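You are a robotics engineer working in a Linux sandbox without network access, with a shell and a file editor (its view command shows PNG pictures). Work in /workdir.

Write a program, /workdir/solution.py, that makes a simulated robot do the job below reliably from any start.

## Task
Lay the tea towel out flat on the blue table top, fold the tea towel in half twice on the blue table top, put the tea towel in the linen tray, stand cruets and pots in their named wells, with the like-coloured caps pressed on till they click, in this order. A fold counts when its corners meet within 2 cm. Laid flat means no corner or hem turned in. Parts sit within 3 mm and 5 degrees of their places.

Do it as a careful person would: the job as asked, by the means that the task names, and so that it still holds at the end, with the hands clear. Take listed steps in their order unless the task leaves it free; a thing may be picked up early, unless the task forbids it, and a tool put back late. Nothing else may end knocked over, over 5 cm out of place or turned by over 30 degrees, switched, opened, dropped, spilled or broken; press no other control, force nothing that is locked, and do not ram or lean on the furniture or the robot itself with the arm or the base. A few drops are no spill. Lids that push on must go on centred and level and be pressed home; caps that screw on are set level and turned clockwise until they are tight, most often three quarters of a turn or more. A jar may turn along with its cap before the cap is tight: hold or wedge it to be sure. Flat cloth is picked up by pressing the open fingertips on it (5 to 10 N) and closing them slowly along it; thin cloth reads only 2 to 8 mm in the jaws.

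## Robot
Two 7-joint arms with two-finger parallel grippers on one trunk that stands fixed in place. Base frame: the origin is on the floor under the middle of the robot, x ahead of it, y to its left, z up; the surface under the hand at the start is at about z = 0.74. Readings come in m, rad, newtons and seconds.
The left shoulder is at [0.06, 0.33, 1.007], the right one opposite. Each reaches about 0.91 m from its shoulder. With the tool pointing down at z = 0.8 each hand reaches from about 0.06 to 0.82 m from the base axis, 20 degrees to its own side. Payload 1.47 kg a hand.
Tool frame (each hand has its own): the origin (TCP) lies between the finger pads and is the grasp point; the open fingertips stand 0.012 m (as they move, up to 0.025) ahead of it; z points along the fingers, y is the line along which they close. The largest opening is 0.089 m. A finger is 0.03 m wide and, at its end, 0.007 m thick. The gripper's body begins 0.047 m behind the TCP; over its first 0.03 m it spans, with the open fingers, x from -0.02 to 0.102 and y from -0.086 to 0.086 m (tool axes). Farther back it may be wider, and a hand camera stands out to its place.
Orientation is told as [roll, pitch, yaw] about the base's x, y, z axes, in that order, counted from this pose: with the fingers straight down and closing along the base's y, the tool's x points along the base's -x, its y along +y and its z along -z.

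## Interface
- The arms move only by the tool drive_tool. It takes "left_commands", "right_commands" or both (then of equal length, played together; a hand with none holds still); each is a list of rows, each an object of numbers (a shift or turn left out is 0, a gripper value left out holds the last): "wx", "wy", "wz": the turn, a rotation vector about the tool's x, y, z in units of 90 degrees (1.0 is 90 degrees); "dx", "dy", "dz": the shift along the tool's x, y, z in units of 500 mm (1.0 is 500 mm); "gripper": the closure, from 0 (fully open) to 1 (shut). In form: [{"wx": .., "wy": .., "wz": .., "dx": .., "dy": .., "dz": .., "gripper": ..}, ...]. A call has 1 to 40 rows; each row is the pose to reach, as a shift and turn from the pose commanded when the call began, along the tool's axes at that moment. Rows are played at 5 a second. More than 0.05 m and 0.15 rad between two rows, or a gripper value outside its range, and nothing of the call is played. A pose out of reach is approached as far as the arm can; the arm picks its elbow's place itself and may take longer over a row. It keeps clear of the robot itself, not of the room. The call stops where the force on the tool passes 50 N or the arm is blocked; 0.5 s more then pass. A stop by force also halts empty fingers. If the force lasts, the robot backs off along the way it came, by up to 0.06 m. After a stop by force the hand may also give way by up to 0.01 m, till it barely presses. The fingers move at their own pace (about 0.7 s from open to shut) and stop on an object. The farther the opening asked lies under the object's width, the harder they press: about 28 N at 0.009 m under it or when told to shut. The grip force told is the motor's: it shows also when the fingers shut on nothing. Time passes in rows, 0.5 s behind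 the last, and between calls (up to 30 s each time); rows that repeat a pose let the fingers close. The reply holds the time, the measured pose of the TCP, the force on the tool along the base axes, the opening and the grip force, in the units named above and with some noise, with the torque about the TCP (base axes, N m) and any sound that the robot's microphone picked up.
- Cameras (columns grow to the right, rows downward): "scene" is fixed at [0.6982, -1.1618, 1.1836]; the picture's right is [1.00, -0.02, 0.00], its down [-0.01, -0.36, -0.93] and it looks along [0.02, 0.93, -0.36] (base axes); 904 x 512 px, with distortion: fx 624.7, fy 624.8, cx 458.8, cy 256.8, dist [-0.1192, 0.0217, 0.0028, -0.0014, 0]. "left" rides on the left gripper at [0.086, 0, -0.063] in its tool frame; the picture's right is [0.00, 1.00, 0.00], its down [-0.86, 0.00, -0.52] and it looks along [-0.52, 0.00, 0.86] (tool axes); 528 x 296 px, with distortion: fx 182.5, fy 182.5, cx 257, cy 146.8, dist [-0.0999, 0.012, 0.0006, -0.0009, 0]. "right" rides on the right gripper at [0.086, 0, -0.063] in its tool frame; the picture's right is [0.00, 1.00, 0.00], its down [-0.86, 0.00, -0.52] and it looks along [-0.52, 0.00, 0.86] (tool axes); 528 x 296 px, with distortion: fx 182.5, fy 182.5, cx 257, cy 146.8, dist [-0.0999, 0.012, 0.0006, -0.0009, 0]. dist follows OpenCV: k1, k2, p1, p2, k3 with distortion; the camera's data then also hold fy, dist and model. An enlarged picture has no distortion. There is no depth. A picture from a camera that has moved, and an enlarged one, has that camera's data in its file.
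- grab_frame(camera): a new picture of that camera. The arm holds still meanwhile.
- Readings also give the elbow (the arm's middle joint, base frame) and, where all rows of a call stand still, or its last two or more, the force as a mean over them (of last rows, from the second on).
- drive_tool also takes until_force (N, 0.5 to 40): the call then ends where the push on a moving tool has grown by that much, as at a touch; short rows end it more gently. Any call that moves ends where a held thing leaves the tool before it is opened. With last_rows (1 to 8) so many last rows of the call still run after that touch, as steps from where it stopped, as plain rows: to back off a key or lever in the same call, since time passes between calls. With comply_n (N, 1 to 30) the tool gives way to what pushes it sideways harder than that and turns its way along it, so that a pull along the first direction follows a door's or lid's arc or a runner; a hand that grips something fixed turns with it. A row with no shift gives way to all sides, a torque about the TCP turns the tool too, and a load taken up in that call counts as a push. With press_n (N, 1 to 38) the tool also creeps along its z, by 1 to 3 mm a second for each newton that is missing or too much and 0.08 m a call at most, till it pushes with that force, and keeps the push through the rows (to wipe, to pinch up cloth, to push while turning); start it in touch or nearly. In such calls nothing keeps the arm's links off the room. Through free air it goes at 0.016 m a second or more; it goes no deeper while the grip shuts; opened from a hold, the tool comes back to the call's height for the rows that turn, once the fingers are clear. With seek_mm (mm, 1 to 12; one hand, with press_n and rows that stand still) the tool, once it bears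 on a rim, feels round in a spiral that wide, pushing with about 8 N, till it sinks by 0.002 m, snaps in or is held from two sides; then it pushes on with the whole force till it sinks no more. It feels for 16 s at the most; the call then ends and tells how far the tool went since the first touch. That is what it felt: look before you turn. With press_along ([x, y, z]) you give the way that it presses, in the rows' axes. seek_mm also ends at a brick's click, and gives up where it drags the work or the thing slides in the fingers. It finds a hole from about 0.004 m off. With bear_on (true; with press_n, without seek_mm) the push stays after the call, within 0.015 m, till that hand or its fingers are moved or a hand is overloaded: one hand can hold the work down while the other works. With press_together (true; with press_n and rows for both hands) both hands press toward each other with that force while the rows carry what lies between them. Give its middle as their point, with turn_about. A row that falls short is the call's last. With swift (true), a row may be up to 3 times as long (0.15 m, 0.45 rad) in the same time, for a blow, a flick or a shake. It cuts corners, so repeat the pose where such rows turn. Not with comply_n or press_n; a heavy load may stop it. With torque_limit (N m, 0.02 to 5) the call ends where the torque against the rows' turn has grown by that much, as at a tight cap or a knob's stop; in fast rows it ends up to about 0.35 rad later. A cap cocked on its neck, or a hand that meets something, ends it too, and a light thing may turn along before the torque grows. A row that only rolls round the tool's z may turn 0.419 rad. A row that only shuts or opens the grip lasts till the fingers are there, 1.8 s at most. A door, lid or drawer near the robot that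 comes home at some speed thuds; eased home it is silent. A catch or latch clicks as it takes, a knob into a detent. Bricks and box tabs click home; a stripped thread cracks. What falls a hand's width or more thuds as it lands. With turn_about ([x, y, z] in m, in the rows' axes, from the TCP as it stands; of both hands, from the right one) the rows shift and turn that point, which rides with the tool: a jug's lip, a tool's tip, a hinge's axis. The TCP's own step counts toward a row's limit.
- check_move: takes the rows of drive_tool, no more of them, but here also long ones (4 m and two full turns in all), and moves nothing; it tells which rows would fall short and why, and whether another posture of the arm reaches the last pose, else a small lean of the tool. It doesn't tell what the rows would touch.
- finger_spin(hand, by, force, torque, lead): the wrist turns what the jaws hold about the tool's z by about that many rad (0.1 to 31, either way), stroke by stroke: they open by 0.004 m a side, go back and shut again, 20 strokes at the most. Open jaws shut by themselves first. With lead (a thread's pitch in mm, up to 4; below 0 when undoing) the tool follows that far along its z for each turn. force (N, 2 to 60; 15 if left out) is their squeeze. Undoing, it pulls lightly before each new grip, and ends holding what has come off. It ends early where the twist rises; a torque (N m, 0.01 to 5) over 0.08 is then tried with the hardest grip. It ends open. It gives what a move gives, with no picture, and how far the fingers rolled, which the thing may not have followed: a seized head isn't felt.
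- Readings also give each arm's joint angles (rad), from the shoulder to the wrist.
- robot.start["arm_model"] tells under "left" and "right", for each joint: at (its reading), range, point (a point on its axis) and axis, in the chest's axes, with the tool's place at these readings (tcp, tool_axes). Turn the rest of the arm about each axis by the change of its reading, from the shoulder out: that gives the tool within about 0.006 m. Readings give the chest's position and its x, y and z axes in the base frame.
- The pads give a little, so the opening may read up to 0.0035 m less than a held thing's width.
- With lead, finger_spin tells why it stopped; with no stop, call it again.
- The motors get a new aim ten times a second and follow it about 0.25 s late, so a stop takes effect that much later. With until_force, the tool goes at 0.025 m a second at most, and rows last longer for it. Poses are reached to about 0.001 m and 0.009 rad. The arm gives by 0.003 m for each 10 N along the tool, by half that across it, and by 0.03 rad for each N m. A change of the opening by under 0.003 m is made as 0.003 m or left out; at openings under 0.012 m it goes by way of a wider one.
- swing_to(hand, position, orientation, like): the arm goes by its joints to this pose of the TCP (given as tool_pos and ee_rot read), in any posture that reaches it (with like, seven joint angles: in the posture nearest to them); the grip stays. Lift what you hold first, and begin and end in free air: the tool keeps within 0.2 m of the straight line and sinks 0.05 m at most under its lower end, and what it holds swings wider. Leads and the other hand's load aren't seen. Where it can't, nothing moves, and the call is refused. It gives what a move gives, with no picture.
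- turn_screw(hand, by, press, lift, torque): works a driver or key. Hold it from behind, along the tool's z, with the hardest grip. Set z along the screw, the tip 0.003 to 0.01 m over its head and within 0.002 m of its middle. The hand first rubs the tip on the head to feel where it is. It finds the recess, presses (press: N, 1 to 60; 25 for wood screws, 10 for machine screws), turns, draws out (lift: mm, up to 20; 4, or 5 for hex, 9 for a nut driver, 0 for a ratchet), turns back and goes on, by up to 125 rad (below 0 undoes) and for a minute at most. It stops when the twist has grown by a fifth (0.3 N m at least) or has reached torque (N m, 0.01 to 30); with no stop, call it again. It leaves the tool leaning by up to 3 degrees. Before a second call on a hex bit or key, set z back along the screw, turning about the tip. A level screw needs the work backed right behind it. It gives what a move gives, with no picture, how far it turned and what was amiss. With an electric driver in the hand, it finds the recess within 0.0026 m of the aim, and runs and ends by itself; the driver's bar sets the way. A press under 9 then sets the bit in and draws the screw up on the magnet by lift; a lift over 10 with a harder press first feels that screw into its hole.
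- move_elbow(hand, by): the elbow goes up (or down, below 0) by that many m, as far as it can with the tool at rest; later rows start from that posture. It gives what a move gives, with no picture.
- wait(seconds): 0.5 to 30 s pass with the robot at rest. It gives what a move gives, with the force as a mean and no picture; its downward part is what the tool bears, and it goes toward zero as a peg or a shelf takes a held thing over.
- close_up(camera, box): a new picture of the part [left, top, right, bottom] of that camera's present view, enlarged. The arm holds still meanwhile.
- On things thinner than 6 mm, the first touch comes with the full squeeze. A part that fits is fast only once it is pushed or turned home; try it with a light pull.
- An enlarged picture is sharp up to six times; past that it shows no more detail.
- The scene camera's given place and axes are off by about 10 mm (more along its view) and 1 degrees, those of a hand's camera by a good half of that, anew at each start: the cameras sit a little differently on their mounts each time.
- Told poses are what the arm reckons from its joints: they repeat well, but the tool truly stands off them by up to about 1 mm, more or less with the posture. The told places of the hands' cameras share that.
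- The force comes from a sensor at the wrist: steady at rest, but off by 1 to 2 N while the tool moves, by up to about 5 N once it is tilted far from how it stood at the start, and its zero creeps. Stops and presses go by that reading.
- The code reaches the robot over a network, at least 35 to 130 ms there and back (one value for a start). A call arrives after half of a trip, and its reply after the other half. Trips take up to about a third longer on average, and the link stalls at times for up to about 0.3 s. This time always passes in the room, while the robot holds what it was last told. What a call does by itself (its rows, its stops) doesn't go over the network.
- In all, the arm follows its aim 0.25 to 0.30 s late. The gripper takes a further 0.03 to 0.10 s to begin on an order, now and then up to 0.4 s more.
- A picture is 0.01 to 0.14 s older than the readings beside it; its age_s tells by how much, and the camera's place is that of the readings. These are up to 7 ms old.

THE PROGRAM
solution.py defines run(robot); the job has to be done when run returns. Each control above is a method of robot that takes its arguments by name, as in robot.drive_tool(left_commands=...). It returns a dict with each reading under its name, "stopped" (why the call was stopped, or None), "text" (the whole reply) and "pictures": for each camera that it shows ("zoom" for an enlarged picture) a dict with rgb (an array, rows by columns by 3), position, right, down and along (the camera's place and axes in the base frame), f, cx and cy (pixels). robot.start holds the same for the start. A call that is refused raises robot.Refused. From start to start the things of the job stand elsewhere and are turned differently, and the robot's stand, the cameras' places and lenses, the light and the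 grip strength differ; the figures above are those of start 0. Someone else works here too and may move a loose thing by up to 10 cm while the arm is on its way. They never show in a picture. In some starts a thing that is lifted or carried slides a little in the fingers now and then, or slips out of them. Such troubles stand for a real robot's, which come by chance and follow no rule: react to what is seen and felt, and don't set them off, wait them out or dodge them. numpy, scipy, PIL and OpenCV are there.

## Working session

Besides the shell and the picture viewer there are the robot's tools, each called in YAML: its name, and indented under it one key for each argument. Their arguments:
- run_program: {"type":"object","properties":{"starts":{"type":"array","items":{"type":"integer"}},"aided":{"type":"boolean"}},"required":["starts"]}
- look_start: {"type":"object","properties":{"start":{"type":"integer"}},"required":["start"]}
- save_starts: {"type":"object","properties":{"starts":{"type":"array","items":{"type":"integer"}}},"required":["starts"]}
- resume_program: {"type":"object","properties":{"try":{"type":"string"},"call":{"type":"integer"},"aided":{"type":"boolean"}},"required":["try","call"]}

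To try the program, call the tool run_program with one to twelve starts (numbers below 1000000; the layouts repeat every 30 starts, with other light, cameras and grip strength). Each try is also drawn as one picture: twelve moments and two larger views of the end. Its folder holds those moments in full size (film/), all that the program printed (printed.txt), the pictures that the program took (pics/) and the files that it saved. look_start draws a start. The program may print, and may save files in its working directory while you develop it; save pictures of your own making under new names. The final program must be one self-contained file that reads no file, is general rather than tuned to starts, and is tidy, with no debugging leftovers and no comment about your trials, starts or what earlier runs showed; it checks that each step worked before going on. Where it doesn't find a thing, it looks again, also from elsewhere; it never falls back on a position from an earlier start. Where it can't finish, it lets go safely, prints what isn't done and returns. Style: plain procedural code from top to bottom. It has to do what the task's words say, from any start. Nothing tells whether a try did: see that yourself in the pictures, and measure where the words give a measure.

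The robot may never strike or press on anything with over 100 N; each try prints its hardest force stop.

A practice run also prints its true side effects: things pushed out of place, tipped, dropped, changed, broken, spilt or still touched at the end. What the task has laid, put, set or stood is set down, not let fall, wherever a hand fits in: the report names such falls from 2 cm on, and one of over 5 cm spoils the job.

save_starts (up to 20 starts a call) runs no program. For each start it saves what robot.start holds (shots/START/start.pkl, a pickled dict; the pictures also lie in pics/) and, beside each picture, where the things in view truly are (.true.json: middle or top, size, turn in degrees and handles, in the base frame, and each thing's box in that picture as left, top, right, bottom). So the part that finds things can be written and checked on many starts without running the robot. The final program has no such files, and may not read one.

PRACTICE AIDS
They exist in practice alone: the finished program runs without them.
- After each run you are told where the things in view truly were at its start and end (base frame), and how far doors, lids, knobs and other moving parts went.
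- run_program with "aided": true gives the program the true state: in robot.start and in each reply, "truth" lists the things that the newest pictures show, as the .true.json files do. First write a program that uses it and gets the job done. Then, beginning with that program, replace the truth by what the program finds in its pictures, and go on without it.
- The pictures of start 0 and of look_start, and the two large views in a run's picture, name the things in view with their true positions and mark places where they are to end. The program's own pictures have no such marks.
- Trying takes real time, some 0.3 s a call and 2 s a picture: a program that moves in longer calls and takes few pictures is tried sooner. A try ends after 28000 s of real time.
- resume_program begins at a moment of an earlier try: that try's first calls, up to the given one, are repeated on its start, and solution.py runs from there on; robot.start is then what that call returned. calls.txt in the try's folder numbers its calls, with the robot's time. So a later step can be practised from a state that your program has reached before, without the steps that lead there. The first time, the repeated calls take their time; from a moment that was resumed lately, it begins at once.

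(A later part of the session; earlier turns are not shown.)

run_program:
  starts: [1,2,3,4,5,6,7,8,9,10,11,12]
  aided: true

```text
start 1: the program ran to its end; ended at 808 s after 426 calls; force stops 0; side effects: none; picture: runs/037_start1/film.png
truly, at the start (base frame, m): tea towel middle [0.617, 0.092, 0.762], its own corners [[0.741, 0.092, 0.742], [0.657, 0.135, 0.741], [0.49, 0.009, 0.776], [0.575, 0.096, 0.78]], 18% lying open; blue table top top [0.73, 0.05, 0.74], turned 90.0 degrees; linen tray top [0.691, 0.447, 0.745], turned 178.0 degrees; wooden cruet stand middle [0.772, -0.218, 0.752], turned 110.0 degrees; oil cruet middle [0.485, -0.371, 0.791], turned -10.0 degrees; vinegar cruet middle [0.595, -0.367, 0.791], turned -153.0 degrees; salt pot middle [0.779, -0.397, 0.77], turned 6.0 degrees; pepper pot middle [0.43, -0.164, 0.77], turned 32.0 degrees; green cruet cap middle [0.505, -0.17, 0.75], turned -157.0 degrees; purple cruet cap middle [0.569, -0.434, 0.75], turned -77.0 degrees; silver trough middle [0.5, -0.653, 0.748], turned -90.0 degrees; red thumb nut middle [0.52, -0.59, 0.748], turned 90.0 degrees; silver trough middle [0.5, -0.719, 0.748], turned -90.0 degrees; silver trough middle [0.5, -0.785, 0.748], turned -90.0 degrees; red thumb nut middle [0.61, -0.59, 0.748], turned 90.0 degrees
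truly, at the end (base frame, m): tea towel middle [0.719, 0.457, 0.756], its own corners [[0.645, 0.527, 0.746], [0.581, 0.434, 0.746], [0.646, 0.558, 0.746], [0.684, 0.502, 0.746]], 27% lying open; blue table top top [0.73, 0.05, 0.74], turned 90.0 degrees; wooden cruet stand middle [0.773, -0.213, 0.752], turned 107.0 degrees; oil cruet middle [0.745, -0.256, 0.798], turned -11.0 degrees; vinegar cruet middle [0.725, -0.193, 0.798], turned -91.0 degrees; salt pot middle [0.812, -0.236, 0.777], turned 3.0 degrees; pepper pot middle [0.792, -0.173, 0.777], turned 18.0 degrees; green cruet cap middle [0.745, -0.256, 0.847], turned -170.0 degrees; purple cruet cap middle [0.725, -0.193, 0.847], turned -47.0 degrees; red thumb nut middle [0.52, -0.59, 0.748], turned 90.0 degrees; silver trough middle [0.5, -0.653, 0.748], turned -90.0 degrees; silver trough middle [0.5, -0.719, 0.748], turned -90.0 degrees; red thumb nut middle [0.61, -0.59, 0.748], turned 90.0 degrees

start 2: the program ran to its end; ended at 577 s after 292 calls; force stops 0; side effects: none; picture: runs/037_start2/film.png
truly, at the start (base frame, m): tea towel middle [0.581, -0.034, 0.762], its own corners [[0.698, -0.042, 0.741], [0.631, 0.011, 0.741], [0.455, -0.114, 0.741], [0.541, -0.016, 0.796]], 19% lying open; blue table top top [0.68, 0.0, 0.74], turned 90.0 degrees; linen tray top [0.63, 0.384, 0.745], turned 176.0 degrees; wooden cruet stand middle [0.738, -0.421, 0.752], turned 144.0 degrees; oil cruet middle [0.618, -0.153, 0.791], turned -157.0 degrees; vinegar cruet middle [0.442, -0.494, 0.791], turned 171.0 degrees; salt pot middle [0.415, -0.425, 0.77], turned 157.0 degrees; pepper pot middle [0.45, -0.314, 0.77], turned -113.0 degrees; green cruet cap middle [0.458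, -0.241, 0.75], turned -139.0 degrees; purple cruet cap middle [0.523, -0.406, 0.75], turned 154.0 degrees; red thumb nut middle [0.47, -0.64, 0.748], turned 90.0 degrees; red thumb nut middle [0.56, -0.64, 0.748], turned 90.0 degrees; silver trough middle [0.45, -0.703, 0.748], turned -90.0 degrees; linen tray middle [0.63, 0.384, 0.765], turned 176.0 degrees
truly, at the end (base frame, m): tea towel middle [0.635, 0.379, 0.756], its own corners [[0.566, 0.5, 0.746], [0.541, 0.467, 0.753], [0.506, 0.45, 0.746], [0.531, 0.402, 0.746]], 28% lying open; blue table top top [0.68, 0.0, 0.74], turned 90.0 degrees; wooden cruet stand middle [0.739, -0.421, 0.752], turned 144.0 degrees; oil cruet middle [0.743, -0.472, 0.798], turned 172.0 degrees; vinegar cruet middle [0.69, -0.433, 0.798], turned -174.0 degrees; salt pot middle [0.783, -0.415, 0.777], turned 171.0 degrees; pepper pot middle [0.731, -0.376, 0.777], turned -119.0 degrees; green cruet cap middle [0.743, -0.472, 0.847], turned -170.0 degrees; purple cruet cap middle [0.69, -0.433, 0.847], turned 151.0 degrees; red thumb nut middle [0.47, -0.64, 0.748], turned 90.0 degrees; silver trough middle [0.45, -0.703, 0.748], turned -90.0 degrees; linen tray middle [0.63, 0.384, 0.765], turned 176.0 degrees; red thumb nut middle [0.56, -0.64, 0.748], turned 90.0 degrees

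start 3: the program ran to its end; ended at 818 s after 421 calls; force stops 0; side effects: none; picture: runs/037_start3/film.png
truly, at the start (base frame, m): tea towel middle [0.542, 0.002, 0.76], its own corners [[0.653, 0.053, 0.742], [0.556, 0.077, 0.741], [0.479, -0.133, 0.744], [0.497, 0.016, 0.758]], 19% lying open; blue table top top [0.73, 0.0, 0.74], turned 90.0 degrees; linen tray top [0.672, 0.352, 0.745], turned -157.0 degrees; wooden cruet stand middle [0.814, -0.314, 0.752], turned -67.0 degrees; oil cruet middle [0.555, -0.322, 0.791], turned -89.0 degrees; vinegar cruet middle [0.535, -0.169, 0.791], turned -104.0 degrees; salt pot middle [0.416, -0.474, 0.77], turned 164.0 degrees; pepper pot middle [0.611, -0.409, 0.77], turned 161.0 degrees; green cruet cap middle [0.682, -0.153, 0.75], turned 85.0 degrees; purple cruet cap middle [0.518, -0.236, 0.75], turned 163.0 degrees; red thumb nut middle [0.52, -0.64, 0.748], turned 90.0 degrees; red thumb nut middle [0.61, -0.64, 0.748], turned 90.0 degrees
truly, at the end (base frame, m): tea towel middle [0.68, 0.388, 0.759], its own corners [[0.673, 0.378, 0.746], [0.655, 0.44, 0.746], [0.536, 0.399, 0.746], [0.552, 0.368, 0.746]], 28% lying open; blue table top top [0.73, 0.0, 0.74], turned 90.0 degrees; linen tray top [0.672, 0.352, 0.745], turned -157.0 degrees; wooden cruet stand middle [0.811, -0.314, 0.752], turned -69.0 degrees; oil cruet middle [0.837, -0.269, 0.798], turned -118.0 degrees; vinegar cruet middle [0.861, -0.33, 0.798], turned -122.0 degrees; salt pot middle [0.772, -0.294, 0.777], turned 151.0 degrees; pepper pot middle [0.796, -0.356, 0.777], turned 168.0 degrees; green cruet cap middle [0.837, -0.269, 0.847], turned 74.0 degrees; purple cruet cap middle [0.861, -0.33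, 0.847], turned 146.0 degrees; red thumb nut middle [0.52, -0.64, 0.748], turned 90.0 degrees; silver trough middle [0.5, -0.703, 0.748], turned -90.0 degrees; linen tray middle [0.672, 0.352, 0.765], turned -157.0 degrees

start 4: the program ran to its end; ended at 662 s after 327 calls; force stops 0; side effects: none; picture: runs/037_start4/film.png
truly, at the start (base frame, m): tea towel middle [0.581, -0.077, 0.76], its own corners [[0.7, -0.074, 0.743], [0.62, -0.029, 0.741], [0.474, -0.183, 0.749], [0.532, -0.075, 0.779]], 20% lying open; blue table top top [0.68, -0.05, 0.74], turned 90.0 degrees; linen tray top [0.518, 0.336, 0.745], turned 176.0 degrees; wooden cruet stand middle [0.682, -0.293, 0.752], turned 78.0 degrees; oil cruet middle [0.489, -0.485, 0.791], turned 133.0 degrees; vinegar cruet middle [0.389, -0.595, 0.791], turned 31.0 degrees; salt pot middle [0.625, -0.457, 0.77], turned 13.0 degrees; pepper pot middle [0.471, -0.286, 0.77], turned -93.0 degrees; green cruet cap middle [0.414, -0.479, 0.75], turned -149.0 degrees; purple cruet cap middle [0.531, -0.345, 0.75], turned 52.0 degrees; red thumb nut middle [0.47, -0.69, 0.748], turned 90.0 degrees; red thumb nut middle [0.56, -0.69, 0.748], turned 90.0 degrees; silver trough middle [0.45, -0.753, 0.748], turned -90.0 degrees; linen tray middle [0.518, 0.336, 0.765], turned 176.0 degrees
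truly, at the end (base frame, m): tea towel middle [0.529, 0.338, 0.752], its own corners [[0.405, 0.394, 0.746], [0.435, 0.412, 0.762], [0.441, 0.44, 0.747], [0.427, 0.431, 0.746]], 25% lying open; blue table top top [0.68, -0.05, 0.74], turned 90.0 degrees; wooden cruet stand middle [0.681, -0.292, 0.752], turned 78.0 degrees; oil cruet middle [0.635, -0.315, 0.798], turned -168.0 degrees; vinegar cruet middle [0.649, -0.251, 0.798], turned 90.0 degrees; salt pot middle [0.704, -0.33, 0.777], turned 58.0 degrees; pepper pot middle [0.717, -0.265, 0.777], turned -93.0 degrees; green cruet cap middle [0.414, -0.479, 0.75], turned -149.0 degrees; purple cruet cap middle [0.649, -0.251, 0.847], turned 96.0 degrees; linen tray middle [0.518, 0.336, 0.765], turned 176.0 degrees; red thumb nut middle [0.56, -0.69, 0.748], turned 90.0 degrees; red thumb nut middle [0.47, -0.69, 0.748], turned 90.0 degrees

start 5: the program ran to its end; ended at 671 s after 354 calls; force stops 0; side effects: none; picture: runs/037_start5/film.png
truly, at the start (base frame, m): tea towel middle [0.383, -0.003, 0.76], its own corners [[0.509, 0.019, 0.742], [0.419, 0.047, 0.741], [0.277, -0.126, 0.745], [0.336, -0.026, 0.758]], 20% lying open; blue table top top [0.58, 0.05, 0.74], turned 90.0 degrees; linen tray top [0.564, 0.334, 0.745], turned -156.0 degrees; wooden cruet stand middle [0.679, -0.36, 0.752], turned 118.0 degrees; oil cruet middle [0.326, -0.401, 0.791], turned 71.0 degrees; vinegar cruet middle [0.297, -0.152, 0.791], turned 153.0 degrees; salt pot middle [0.468, -0.351, 0.77], turned -114.0 degrees; pepper pot middle [0.517, -0.095, 0.77], turned -41.0 degrees; green cruet cap middle [0.491, -0.227, 0.75], turned 52.0 degrees; purple cruet cap middle [0.343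, -0.222, 0.75], turned 53.0 degrees; linen tray middle [0.564, 0.334, 0.765], turned -156.0 degrees
truly, at the end (base frame, m): tea towel middle [0.59, 0.339, 0.754], its own corners [[0.45, 0.364, 0.746], [0.468, 0.355, 0.754], [0.483, 0.377, 0.748], [0.457, 0.319, 0.749]], 24% lying open; blue table top top [0.58, 0.05, 0.74], turned 90.0 degrees; wooden cruet stand middle [0.679, -0.359, 0.752], turned 119.0 degrees; oil cruet middle [0.661, -0.407, 0.798], turned 82.0 degrees; vinegar cruet middle [0.628, -0.35, 0.798], turned 109.0 degrees; salt pot middle [0.722, -0.373, 0.777], turned -114.0 degrees; pepper pot middle [0.69, -0.315, 0.777], turned -88.0 degrees; green cruet cap middle [0.661, -0.407, 0.847], turned 18.0 degrees; purple cruet cap middle [0.628, -0.35, 0.847], turned 98.0 degrees; red thumb nut middle [0.37, -0.59, 0.748], turned 90.0 degrees; red thumb nut middle [0.46, -0.59, 0.748], turned 90.0 degrees; linen tray middle [0.564, 0.334, 0.765], turned -156.0 degrees; silver trough middle [0.35, -0.653, 0.748], turned -90.0 degrees; silver trough middle [0.35, -0.719, 0.748], turned -90.0 degrees; silver trough middle [0.53, -0.653, 0.748], turned -90.0 degrees

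start 6: the program ran to its end; ended at 693 s after 350 calls; force stops 0; side effects: none; picture: runs/037_start6/film.png
truly, at the start (base frame, m): tea towel middle [0.475, 0.108, 0.761], its own corners [[0.591, 0.144, 0.741], [0.503, 0.161, 0.741], [0.373, -0.015, 0.747], [0.403, 0.034, 0.749]], 19% lying open; blue table top top [0.63, 0.1, 0.74], turned 90.0 degrees; linen tray top [0.504, 0.431, 0.745], turned 171.0 degrees; wooden cruet stand middle [0.742, -0.231, 0.752], turned 2.0 degrees; oil cruet middle [0.434, -0.136, 0.791], turned 47.0 degrees; vinegar cruet middle [0.588, -0.104, 0.791], turned -161.0 degrees; salt pot middle [0.386, -0.317, 0.77], turned 1.0 degrees; pepper pot middle [0.402, -0.404, 0.77], turned -29.0 degrees; green cruet cap middle [0.338, -0.265, 0.75], turned -163.0 degrees; purple cruet cap middle [0.586, -0.298, 0.75], turned 115.0 degrees; silver trough middle [0.4, -0.603, 0.748], turned -90.0 degrees; silver trough middle [0.4, -0.669, 0.748], turned -90.0 degrees; red thumb nut middle [0.42, -0.54, 0.748], turned 90.0 degrees; silver trough middle [0.4, -0.735, 0.748], turned -90.0 degrees; red thumb nut middle [0.51, -0.54, 0.748], turned 90.0 degrees; linen tray middle [0.504, 0.431, 0.765], turned 171.0 degrees
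truly, at the end (base frame, m): tea towel middle [0.541, 0.438, 0.757], its own corners [[0.582, 0.387, 0.746], [0.516, 0.533, 0.775], [0.407, 0.492, 0.759], [0.416, 0.512, 0.748]], 28% lying open; blue table top top [0.63, 0.1, 0.74], turned 90.0 degrees; linen tray top [0.504, 0.431, 0.745], turned 171.0 degrees; wooden cruet stand middle [0.741, -0.231, 0.752], turned 2.0 degrees; oil cruet middle [0.708, -0.192, 0.798], turned 32.0 degrees; vinegar cruet middle [0.773, -0.189, 0.798], turned -177.0 degrees; salt pot middle [0.709, -0.262, 0.777], turned 16.0 degrees; pepper pot middle [0.775, -0.259, 0.777], turned -14.0 degrees; green cruet cap middle [0.708, -0.191, 0.848], turned -161.0 degrees; purple cruet cap middle [0.773, -0.189, 0.847], turned 127.0 degrees; linen tray middle [0.504, 0.431, 0.765], turned 171.0 degrees

start 7: the program ran to its end; ended at 422 s after 241 calls; force stops 0; side effects: none; picture: runs/037_start7/film.png
truly, at the start (base frame, m): tea towel middle [0.634, 0.037, 0.758], its own corners [[0.765, 0.062, 0.741], [0.675, 0.086, 0.741], [0.514, -0.063, 0.777], [0.531, -0.071, 0.758]], 22% lying open; blue table top top [0.78, 0.05, 0.74], turned 90.0 degrees; linen tray top [0.695, 0.412, 0.745], turned -174.0 degrees; wooden cruet stand middle [0.734, -0.323, 0.752], turned -91.0 degrees; oil cruet middle [0.601, -0.362, 0.791], turned 176.0 degrees; vinegar cruet middle [0.496, -0.307, 0.791], turned 77.0 degrees; salt pot middle [0.538, -0.413, 0.77], turned -29.0 degrees; pepper pot middle [0.613, -0.167, 0.77], turned -3.0 degrees; green cruet cap middle [0.635, -0.446, 0.75], turned 177.0 degrees; purple cruet cap middle [0.73, -0.172, 0.75], turned 51.0 degrees; red thumb nut middle [0.57, -0.59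, 0.748], turned 90.0 degrees; red thumb nut middle [0.66, -0.59, 0.748], turned 90.0 degrees; silver trough middle [0.55, -0.653, 0.748], turned -90.0 degrees
truly, at the end (base frame, m): tea towel middle [0.69, 0.008, 0.742], its own corners [[0.444, -0.13, 0.741], [0.474, 0.185, 0.741], [0.943, 0.131, 0.748], [0.873, -0.061, 0.742]], 94% lying open; blue table top top [0.78, 0.05, 0.74], turned 90.0 degrees; linen tray top [0.695, 0.412, 0.745], turned -174.0 degrees; wooden cruet stand middle [0.734, -0.323, 0.752], turned -91.0 degrees; oil cruet middle [0.601, -0.362, 0.791], turned 176.0 degrees; vinegar cruet middle [0.491, -0.319, 0.791], turned 77.0 degrees; salt pot middle [0.538, -0.413, 0.77], turned -29.0 degrees; pepper pot middle [0.578, -0.249, 0.77], turned 1.0 degrees; green cruet cap middle [0.635, -0.446, 0.75], turned 177.0 degrees; purple cruet cap middle [0.479, -0.218, 0.75], turned 6.0 degrees; red thumb nut middle [0.57, -0.59, 0.748], turned 90.0 degrees; silver trough middle [0.55, -0.653, 0.748], turned -90.0 degrees

start 8: the program ran to its end; ended at 840 s after 437 calls; force stops 0; side effects: none; picture: runs/037_start8/film.png
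truly, at the start (base frame, m): tea towel middle [0.497, 0.132, 0.762], its own corners [[0.614, 0.165, 0.743], [0.523, 0.195, 0.741], [0.409, 0.01, 0.746], [0.452, 0.121, 0.768]], 20% lying open; blue table top top [0.63, 0.1, 0.74], turned 90.0 degrees; linen tray top [0.471, 0.424, 0.745], turned -178.0 degrees; wooden cruet stand middle [0.759, -0.173, 0.752], turned 89.0 degrees; oil cruet middle [0.636, -0.116, 0.791], turned -167.0 degrees; vinegar cruet middle [0.4, -0.195, 0.791], turned 37.0 degrees; salt pot middle [0.449, -0.091, 0.77], turned 109.0 degrees; pepper pot middle [0.315, -0.258, 0.77], turned -142.0 degrees; green cruet cap middle [0.677, -0.311, 0.75], turned -151.0 degrees; purple cruet cap middle [0.369, -0.371, 0.75], turned -51.0 degrees; red thumb nut middle [0.42, -0.54, 0.748], turned 90.0 degrees; linen tray middle [0.471, 0.424, 0.765], turned -178.0 degrees
truly, at the end (base frame, m): tea towel middle [0.499, 0.423, 0.755], its own corners [[0.396, 0.475, 0.746], [0.374, 0.466, 0.754], [0.379, 0.482, 0.75], [0.386, 0.486, 0.749]], 22% lying open; blue table top top [0.63, 0.1, 0.74], turned 90.0 degrees; wooden cruet stand middle [0.76, -0.173, 0.752], turned 89.0 degrees; oil cruet middle [0.719, -0.206, 0.798], turned -137.0 degrees; vinegar cruet middle [0.721, -0.139, 0.798], turned 35.0 degrees; salt pot middle [0.79, -0.206, 0.777], turned 79.0 degrees; pepper pot middle [0.79, -0.14, 0.777], turned 127.0 degrees; green cruet cap middle [0.677, -0.311, 0.75], turned -151.0 degrees; purple cruet cap middle [0.721, -0.139, 0.847], turned -22.0 degrees; linen tray middle [0.471, 0.424, 0.765], turned -178.0 degrees

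start 9: the program ran to its end; ended at 600 s after 321 calls; force stops 0; side effects: none; picture: runs/037_start9/film.png
truly, at the start (base frame, m): tea towel middle [0.593, -0.04, 0.763], its own corners [[0.707, 0.007, 0.741], [0.616, 0.023, 0.741], [0.513, -0.166, 0.743], [0.54, -0.062, 0.757]], 20% lying open; blue table top top [0.73, -0.05, 0.74], turned 90.0 degrees; linen tray top [0.66, 0.258, 0.745], turned 167.0 degrees; wooden cruet stand middle [0.79, -0.399, 0.752], turned 163.0 degrees; oil cruet middle [0.474, -0.32, 0.791], turned 70.0 degrees; vinegar cruet middle [0.445, -0.527, 0.791], turned 10.0 degrees; salt pot middle [0.607, -0.497, 0.77], turned 98.0 degrees; pepper pot middle [0.567, -0.28, 0.77], turned -12.0 degrees; green cruet cap middle [0.694, -0.263, 0.75], turned -117.0 degrees; purple cruet cap middle [0.66, -0.47, 0.75], turned -3.0 degrees; linen tray middle [0.66, 0.258, 0.765], turned 167.0 degrees
truly, at the end (base frame, m): tea towel middle [0.626, 0.265, 0.764], its own corners [[0.583, 0.306, 0.746], [0.609, 0.328, 0.752], [0.542, 0.317, 0.774], [0.476, 0.246, 0.742]], 30% lying open; blue table top top [0.73, -0.05, 0.74], turned 90.0 degrees; wooden cruet stand middle [0.789, -0.399, 0.752], turned 163.0 degrees; oil cruet middle [0.809, -0.447, 0.798], turned 55.0 degrees; vinegar cruet middle [0.746, -0.428, 0.798], turned 26.0 degrees; salt pot middle [0.83, -0.381, 0.777], turned 113.0 degrees; pepper pot middle [0.766, -0.361, 0.777], turned -11.0 degrees; green cruet cap middle [0.809, -0.447, 0.847], turned -132.0 degrees; purple cruet cap middle [0.746, -0.428, 0.847], turned -3.0 degrees; red thumb nut middle [0.52, -0.69, 0.748], turned 90.0 degrees; linen tray middle [0.66, 0.258, 0.765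], turned 167.0 degrees

start 10: the program ran to its end; ended at 648 s after 340 calls; force stops 0; side effects: none; picture: runs/037_start10/film.png
truly, at the start (base frame, m): tea towel middle [0.663, 0.05, 0.76], its own corners [[0.777, 0.065, 0.741], [0.7, 0.105, 0.741], [0.562, -0.065, 0.749], [0.634, 0.111, 0.748]], 20% lying open; blue table top top [0.73, 0.05, 0.74], turned 90.0 degrees; linen tray top [0.612, 0.305, 0.745], turned -162.0 degrees; wooden cruet stand middle [0.822, -0.363, 0.752], turned -133.0 degrees; oil cruet middle [0.437, -0.225, 0.791], turned -32.0 degrees; vinegar cruet middle [0.591, -0.312, 0.791], turned -79.0 degrees; salt pot middle [0.486, -0.421, 0.77], turned 101.0 degrees; pepper pot middle [0.397, -0.394, 0.77], turned -129.0 degrees; green cruet cap middle [0.491, -0.36, 0.75], turned 139.0 degrees; purple cruet cap middle [0.553, -0.076, 0.75], turned -76.0 degrees; linen tray middle [0.612, 0.305, 0.765], turned -162.0 degrees; red thumb nut middle [0.52, -0.59, 0.748], turned 90.0 degrees
truly, at the end (base frame, m): tea towel middle [0.62, 0.31, 0.752], its own corners [[0.496, 0.368, 0.746], [0.493, 0.349, 0.75], [0.493, 0.337, 0.753], [0.511, 0.316, 0.746]], 26% lying open; blue table top top [0.73, 0.05, 0.74], turned 90.0 degrees; linen tray top [0.612, 0.305, 0.745], turned -162.0 degrees; wooden cruet stand middle [0.822, -0.363, 0.752], turned -133.0 degrees; oil cruet middle [0.874, -0.366, 0.798], turned -49.0 degrees; vinegar cruet middle [0.828, -0.414, 0.798], turned -64.0 degrees; salt pot middle [0.823, -0.318, 0.777], turned 116.0 degrees; pepper pot middle [0.777, -0.365, 0.777], turned -119.0 degrees; green cruet cap middle [0.874, -0.366, 0.847], turned 165.0 degrees; purple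 cruet cap middle [0.828, -0.414, 0.847], turned -135.0 degrees; red thumb nut middle [0.52, -0.59, 0.748], turned 90.0 degrees; linen tray middle [0.612, 0.305, 0.765], turned -162.0 degrees; silver trough middle [0.5, -0.653, 0.748], turned -90.0 degrees; silver trough middle [0.5, -0.719, 0.748], turned -90.0 degrees; red thumb nut middle [0.61, -0.59, 0.748], turned 90.0 degrees

start 11: the program ran to its end; ended at 813 s after 430 calls; force stops 0; side effects: none; picture: runs/037_start11/film.png
truly, at the start (base frame, m): tea towel middle [0.597, 0.001, 0.76], its own corners [[0.73, 0.019, 0.743], [0.642, 0.05, 0.741], [0.492, -0.109, 0.745], [0.503, -0.094, 0.749]], 20% lying open; blue table top top [0.73, 0.0, 0.74], turned 90.0 degrees; linen tray top [0.675, 0.37, 0.745], turned 174.0 degrees; wooden cruet stand middle [0.666, -0.408, 0.752], turned 14.0 degrees; oil cruet middle [0.477, -0.34, 0.791], turned 115.0 degrees; vinegar cruet middle [0.563, -0.281, 0.791], turned 100.0 degrees; salt pot middle [0.523, -0.416, 0.77], turned 80.0 degrees; pepper pot middle [0.733, -0.216, 0.77], turned -59.0 degrees; green cruet cap middle [0.624, -0.247, 0.75], turned 154.0 degrees; purple cruet cap middle [0.448, -0.432, 0.75], turned 9.0 degrees
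truly, at the end (base frame, m): tea towel middle [0.694, 0.367, 0.753], its own corners [[0.59, 0.468, 0.746], [0.598, 0.456, 0.752], [0.639, 0.481, 0.753], [0.572, 0.423, 0.746]], 25% lying open; blue table top top [0.73, 0.0, 0.74], turned 90.0 degrees; wooden cruet stand middle [0.667, -0.408, 0.752], turned 14.0 degrees; oil cruet middle [0.625, -0.376, 0.798], turned 115.0 degrees; vinegar cruet middle [0.69, -0.361, 0.798], turned 100.0 degrees; salt pot middle [0.643, -0.445, 0.777], turned 95.0 degrees; pepper pot middle [0.706, -0.429, 0.777], turned -78.0 degrees; green cruet cap middle [0.624, -0.247, 0.75], turned 154.0 degrees; purple cruet cap middle [0.69, -0.361, 0.847], turned 15.0 degrees; red thumb nut middle [0.52, -0.64, 0.748], turned 90.0 degrees; red thumb nut middle [0.61, -0.64, 0.748], turned 90.0 degrees; silver trough middle [0.5, -0.703, 0.748], turned -90.0 degrees; silver trough middle [0.5, -0.769, 0.748], turned -90.0 degrees; silver trough middle [0.68, -0.703, 0.748], turned -90.0 degrees; silver trough middle [0.68, -0.769, 0.748], turned -90.0 degrees; silver trough middle [0.5, -0.835, 0.748], turned -90.0 degrees

start 12: the program ran to its end; ended at 498 s after 268 calls; force stops 0; side effects: tea towel is still touched; picture: runs/037_start12/film.png
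truly, at the start (base frame, m): tea towel middle [0.556, -0.058, 0.759], its own corners [[0.676, -0.079, 0.741], [0.598, -0.031, 0.741], [0.411, -0.123, 0.741], [0.451, -0.112, 0.741]], 19% lying open; blue table top top [0.68, -0.05, 0.74], turned 90.0 degrees; linen tray top [0.623, 0.226, 0.745], turned -155.0 degrees; wooden cruet stand middle [0.82, -0.466, 0.752], turned -88.0 degrees; oil cruet middle [0.548, -0.543, 0.791], turned 26.0 degrees; vinegar cruet middle [0.568, -0.238, 0.791], turned 173.0 degrees; salt pot middle [0.417, -0.557, 0.77], turned -13.0 degrees; pepper pot middle [0.376, -0.345, 0.77], turned -36.0 degrees; green cruet cap middle [0.637, -0.319, 0.75], turned 86.0 degrees; purple cruet cap middle [0.435, -0.344, 0.75], turned 64.0 degrees; linen tray middle [0.623, 0.226, 0.765], turned -155.0 degrees
truly, at the end (base frame, m): tea towel middle [0.467, -0.152, 0.825], its own corners [[0.47, -0.277, 0.763], [0.452, -0.278, 0.789], [0.449, -0.225, 0.742], [0.532, -0.222, 0.741]], 12% lying open; blue table top top [0.68, -0.05, 0.74], turned 90.0 degrees; wooden cruet stand middle [0.82, -0.466, 0.752], turned -88.0 degrees; oil cruet middle [0.548, -0.543, 0.791], turned 26.0 degrees; vinegar cruet middle [0.645, -0.498, 0.791], turned 143.0 degrees; salt pot middle [0.417, -0.557, 0.77], turned -13.0 degrees; pepper pot middle [0.373, -0.428, 0.77], turned -51.0 degrees; green cruet cap middle [0.634, -0.398, 0.75], turned 56.0 degrees; purple cruet cap middle [0.473, -0.397, 0.75], turned 49.0 degrees; linen tray middle [0.623, 0.226, 0.765], turned -155.0 degrees
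```

```bash
cd /workdir && cat sm.sh && for i in 1 2 3 4 5 6 7 8 9 10 11 12; do echo "== $i"; grep -E "^(STAGE|TROUBLE|GRIP|MATCH|FIT|Trying)" runs/037_start$i/log.txt | tr '\n' ';' | sed 's/STAGE /\n  /g'; echo; done
```

```text
#!/bin/bash
for d in $(ls -d runs/$1_start* | sort -V); do echo "== $d $(grep -oE ' t[0-9]+/[0-9]+' $d/log.txt | tail -1)"; grep -E "^(${2:-STAGE|span|LOOK|TROUBLE|ROOM|FIT|MATCH|GRIP|CORNER})" $d/log.txt | sed -E 's/(span 0\.[0-9]{3})[0-9]*/\1/; s/, /,/g; s/ +/ /g; s/\. / /g' | cut -c1-130 | tr '\n' ';' ; echo; done
== 1

  flatten;FIT [473. 313.] [ 6.  9.  3. 13.] [-13.   9.];
  fold1;GRIP 0.052 10 [0.0022, 0.0022];MATCH [[31, -22], [-1, -23]] max 337;FIT [242. 328.] [6. 6. 4. 2.] [-8. 15.];
  turn;MATCH [[23, 31], [23, 0]] max 338;FIT [332. 241.] [0. 4. 8. 1.] [-7. 14.];
  fold2;GRIP 0.07 16 [0.0041, 0.0126];MATCH [[65, -105], [98, -171]] max 197;FIT [206. 250.] [ 3. 19.  3. 16.] [-14.  52.];
  tray;GRIP 0.0059;MATCH [[-39, 25], [-65, -124]] max 140;Trying again: stopped in row 8 (right hand): the held thing left the tool; the commanded pose is now the measured one.;Trying again: the fingers met something on their way round the vinegar cruet.;Trying again: the fingers met something on their way round the vinegar cruet.;Trying again: the fingers met something on their way round the vinegar cruet.;Trying again: the fingers met something on their way round the vinegar cruet.;Trying again: the fingers met something on their way round the vinegar cruet.;Trying again: the fingers met something on their way round the vinegar cruet.;Trying again: the fingers met something on their way round the vinegar cruet.;Trying again: the fingers met something on their way round the vinegar cruet.;Trying again: the fingers met something on their way round the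 vinegar cruet.;
  done;
== 2

  flatten;FIT [472. 306.] [ 8.  8. 17.  6.] [-15.   3.];
  fold1;GRIP 0.044 8 [0.0024, 0.0024];MATCH [[3, -4], [2, -1]] max 319;FIT [236. 313.] [5. 5. 4. 3.] [-6.  4.];
  turn;MATCH [[4, 3], [1, 2]] max 319;FIT [316. 234.] [1. 6. 5. 2.] [-6.  2.];
  fold2;GRIP 0.08 16 [0.0136, 0.0116];MATCH [[-93, 146], [-79, 165]] max 200;FIT [165. 270.] [ 0. 11. 12. 18.] [-16.  60.];
  tray;GRIP 0.0104;MATCH [[35, 98], [35, 17]] max 104;
  done;
== 3
Trying again: stopped in row 5 (right hand): the held thing left the tool; the commanded pose is now the measured one.;
  flatten;FIT [473. 307.] [ 7. 16. 18.  7.] [-15.   5.];
  fold1;GRIP 0.052 10 [0.0092, 0.0024];MATCH [[11, -18], [-10, -17]] max 334;FIT [233. 320.] [11. 10.  2.  9.] [-11.   8.];
  turn;MATCH [[19, 10], [16, -10]] max 334;FIT [324. 230.] [ 5. 11. 12.  2.] [-13.  10.];
  fold2;GRIP 0.06 20 [0.012, 0.0116];MATCH [[-61, 261], [-65, 230]] max 268;FIT [185. 277.] [27. 17. 12. 29.] [-21.  57.];
  tray;GRIP 0.0056;MATCH [[121, 10], [119, 41]] max 139;Trying again: stopped in row 5 (right hand): the held thing left the tool; the commanded pose is now the measured one.;
  done;
== 4

  flatten;FIT [465. 304.] [ 6. 10.  8. 16.] [-16.   2.];
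  fold1;GRIP 0.044 8 [0.0024, 0.0024];MATCH [[-4, 8], [1, 3]] max 322;FIT [234. 311.] [4. 8. 3. 9.] [-7.  2.];
  turn;MATCH [[-7, -4], [-4, 0]] max 321;FIT [313. 231.] [6. 5. 8. 2.] [-7.  2.];
  fold2;GRIP 0.07 16 [0.0112, 0.0041];MATCH [[21, -7], [16, -2]] max 30;FIT [164. 238.] [ 8.  4.  1. 11.] [-8.  7.];
  tray;GRIP 0.006;MATCH [[-22, -37], [-6, -28]] max 58;Trying again: the right hand did not get where it was sent.;TROUBLE the purple cap is not to be seen;
== 5

  flatten;FIT [471. 302.] [ 9.  5. 26. 10.] [-32.   7.];
  fold1;GRIP 0.052 10 [0.0073, 0.0025];MATCH [[3, -25], [-21, -18]] max 337;FIT [233. 323.] [11.  8.  3. 10.] [-9. 10.];
  turn;MATCH [[25, 3], [18, -20]] max 337;FIT [325. 233.] [10. 11. 10.  3.] [-11.  10.];
  fold2;GRIP 0.08 16 [0.0095, 0.004];MATCH [[-39, 4], [17, -17]] max 44;FIT [168. 237.] [9. 5. 2. 7.] [-9.  9.];
  tray;GRIP 0.0053;MATCH [[-7, 45], [-15, -22]] max 64;
  done;
== 6

  flatten;FIT [471. 306.] [10.  9. 14. 15.] [-14.   3.];
  fold1;GRIP 0.044 8 [0.0023, 0.0023];MATCH [[4, -6], [3, -2]] max 321;FIT [235. 313.] [8. 7. 4. 6.] [-9.  2.];
  turn;MATCH [[6, 4], [3, 2]] max 321;FIT [316. 235.] [7. 7. 7. 6.] [-11.   3.];
  fold2;GRIP 0.06 20 [0.0115, 0.012];MATCH [[99, 184], [-10, 122]] max 214;FIT [178. 265.] [13. 18.  6. 20.] [-19.  39.];
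  tray;GRIP 0.0076;MATCH [[166, -125], [109, 41]] max 208;Trying again: the right hand did not get where it was sent.;TROUBLE the green cap is not to be seen;
== 7

  flatten;FIT [465. 301.] [11. 12. 58. 16.] [-44.   6.];TROUBLE late;
== 8

  flatten;TROUBLE the towel's opposite corners were not found;FIT [321. 113.] [136. 144. 149. 137.] [-126.  -74.];
  flatten;FIT [471. 306.] [ 6. 11. 10. 15.] [-13.   2.];
  fold1;GRIP 0.044 8 [0.0023, 0.0023];MATCH [[0, -2], [-2, -1]] max 317;FIT [236. 314.] [3. 8. 4. 3.] [-7.  2.];
  turn;MATCH [[1, 1], [2, -1]] max 317;FIT [317. 232.] [2. 4. 9. 4.] [-8.  2.];
  fold2;GRIP 0.08 16 [0.0105, 0.0071];MATCH [[6, -5], [7, -2]] max 11;FIT [162. 236.] [5. 4. 4. 7.] [-5.  3.];
  tray;GRIP 0.0071;MATCH [[10, -11], [-5, -16]] max 24;Trying again: the right hand did not get where it was sent.;TROUBLE the purple cap is not to be seen;
== 9

  flatten;FIT [471. 308.] [ 8.  7. 16.  6.] [-14.   5.];
  fold1;GRIP 0.052 10 [0.0029, 0.0024];MATCH [[0, -3], [3, 3]] max 317;FIT [237. 313.] [4. 6. 2. 3.] [-6.  2.];
  turn;MATCH [[3, 0], [-3, 4]] max 317;FIT [317. 236.] [2. 5. 3. 2.] [-4.  2.];
  fold2;GRIP 0.06 20 [0.012, 0.0125];MATCH [[-47, 268], [-86, 246]] max 277;FIT [184. 278.] [27. 14. 16. 22.] [-18.  49.];
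  tray;GRIP 0.0091;MATCH [[107, 60], [67, 11]] max 156;
  done;
== 10

  flatten;FIT [469. 304.] [10.  7. 18. 10.] [-15.   3.];
  fold1;GRIP 0.044 8 [0.0029, 0.0026];MATCH [[3, -2], [3, 1]] max 319;FIT [235. 310.] [7. 7. 6. 3.] [-7.  3.];
  turn;MATCH [[1, 2], [-1, 3]] max 318;FIT [314. 232.] [3. 8. 6. 4.] [-6.  1.];
  fold2;GRIP 0.07 16 [0.0112, 0.0035];MATCH [[-23, 13], [-19, 13]] max 58;FIT [169. 242.] [ 3. 16.  8.  2.] [-12.  13.];
  tray;GRIP 0.0061;MATCH [[-15, 52], [0, 12]] max 54;Trying again: stopped in row 13 (right hand): the held thing left the tool; the commanded pose is now the measured one.;
  done;
== 11
Trying again: the pepper pot is not in the fingers.;
  flatten;TROUBLE no corner of the towel lies free;FIT [ 94. 453.] [195. 192. 170. 174.] [-158.   78.];
  flatten;FIT [471. 306.] [ 8.  2. 16.  8.] [-13.   4.];
  fold1;GRIP 0.052 10 [0.0032, 0.0032];MATCH [[15, -32], [-32, -32]] max 348;FIT [238. 326.] [17. 13.  6.  6.] [-16.  15.];
  turn;MATCH [[35, 6], [24, -37]] max 348;FIT [324. 236.] [ 1. 11. 10.  8.] [-11.  12.];
  fold2;GRIP 0.08 16 [0.0045, 0.0134];MATCH [[-40, 7], [18, -17]] max 76;FIT [168. 248.] [16.  8.  5. 15.] [-15.  13.];
  tray;GRIP 0.0064;MATCH [[18, 45], [-41, -25]] max 89;Trying again: the right hand did not get where it was sent.;TROUBLE the purple cap is not to be seen;
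== 12

  flatten;FIT [464. 304.] [15. 17.  7. 25.] [-22.   5.];
  fold1;GRIP 0.044 8 [0.004, 0.0024];MATCH [[-2, 5], [1, -7]] max 314;FIT [234. 311.] [9. 7. 1. 7.] [-7.  2.];
  turn;MATCH [[-6, -1], [8, 2]] max 315;FIT [314. 233.] [6. 8. 9. 3.] [-9.  1.];
  fold2;GRIP 0.06 20 [0.004, 0.012];TROUBLE the left hand did not get where it was sent;
```

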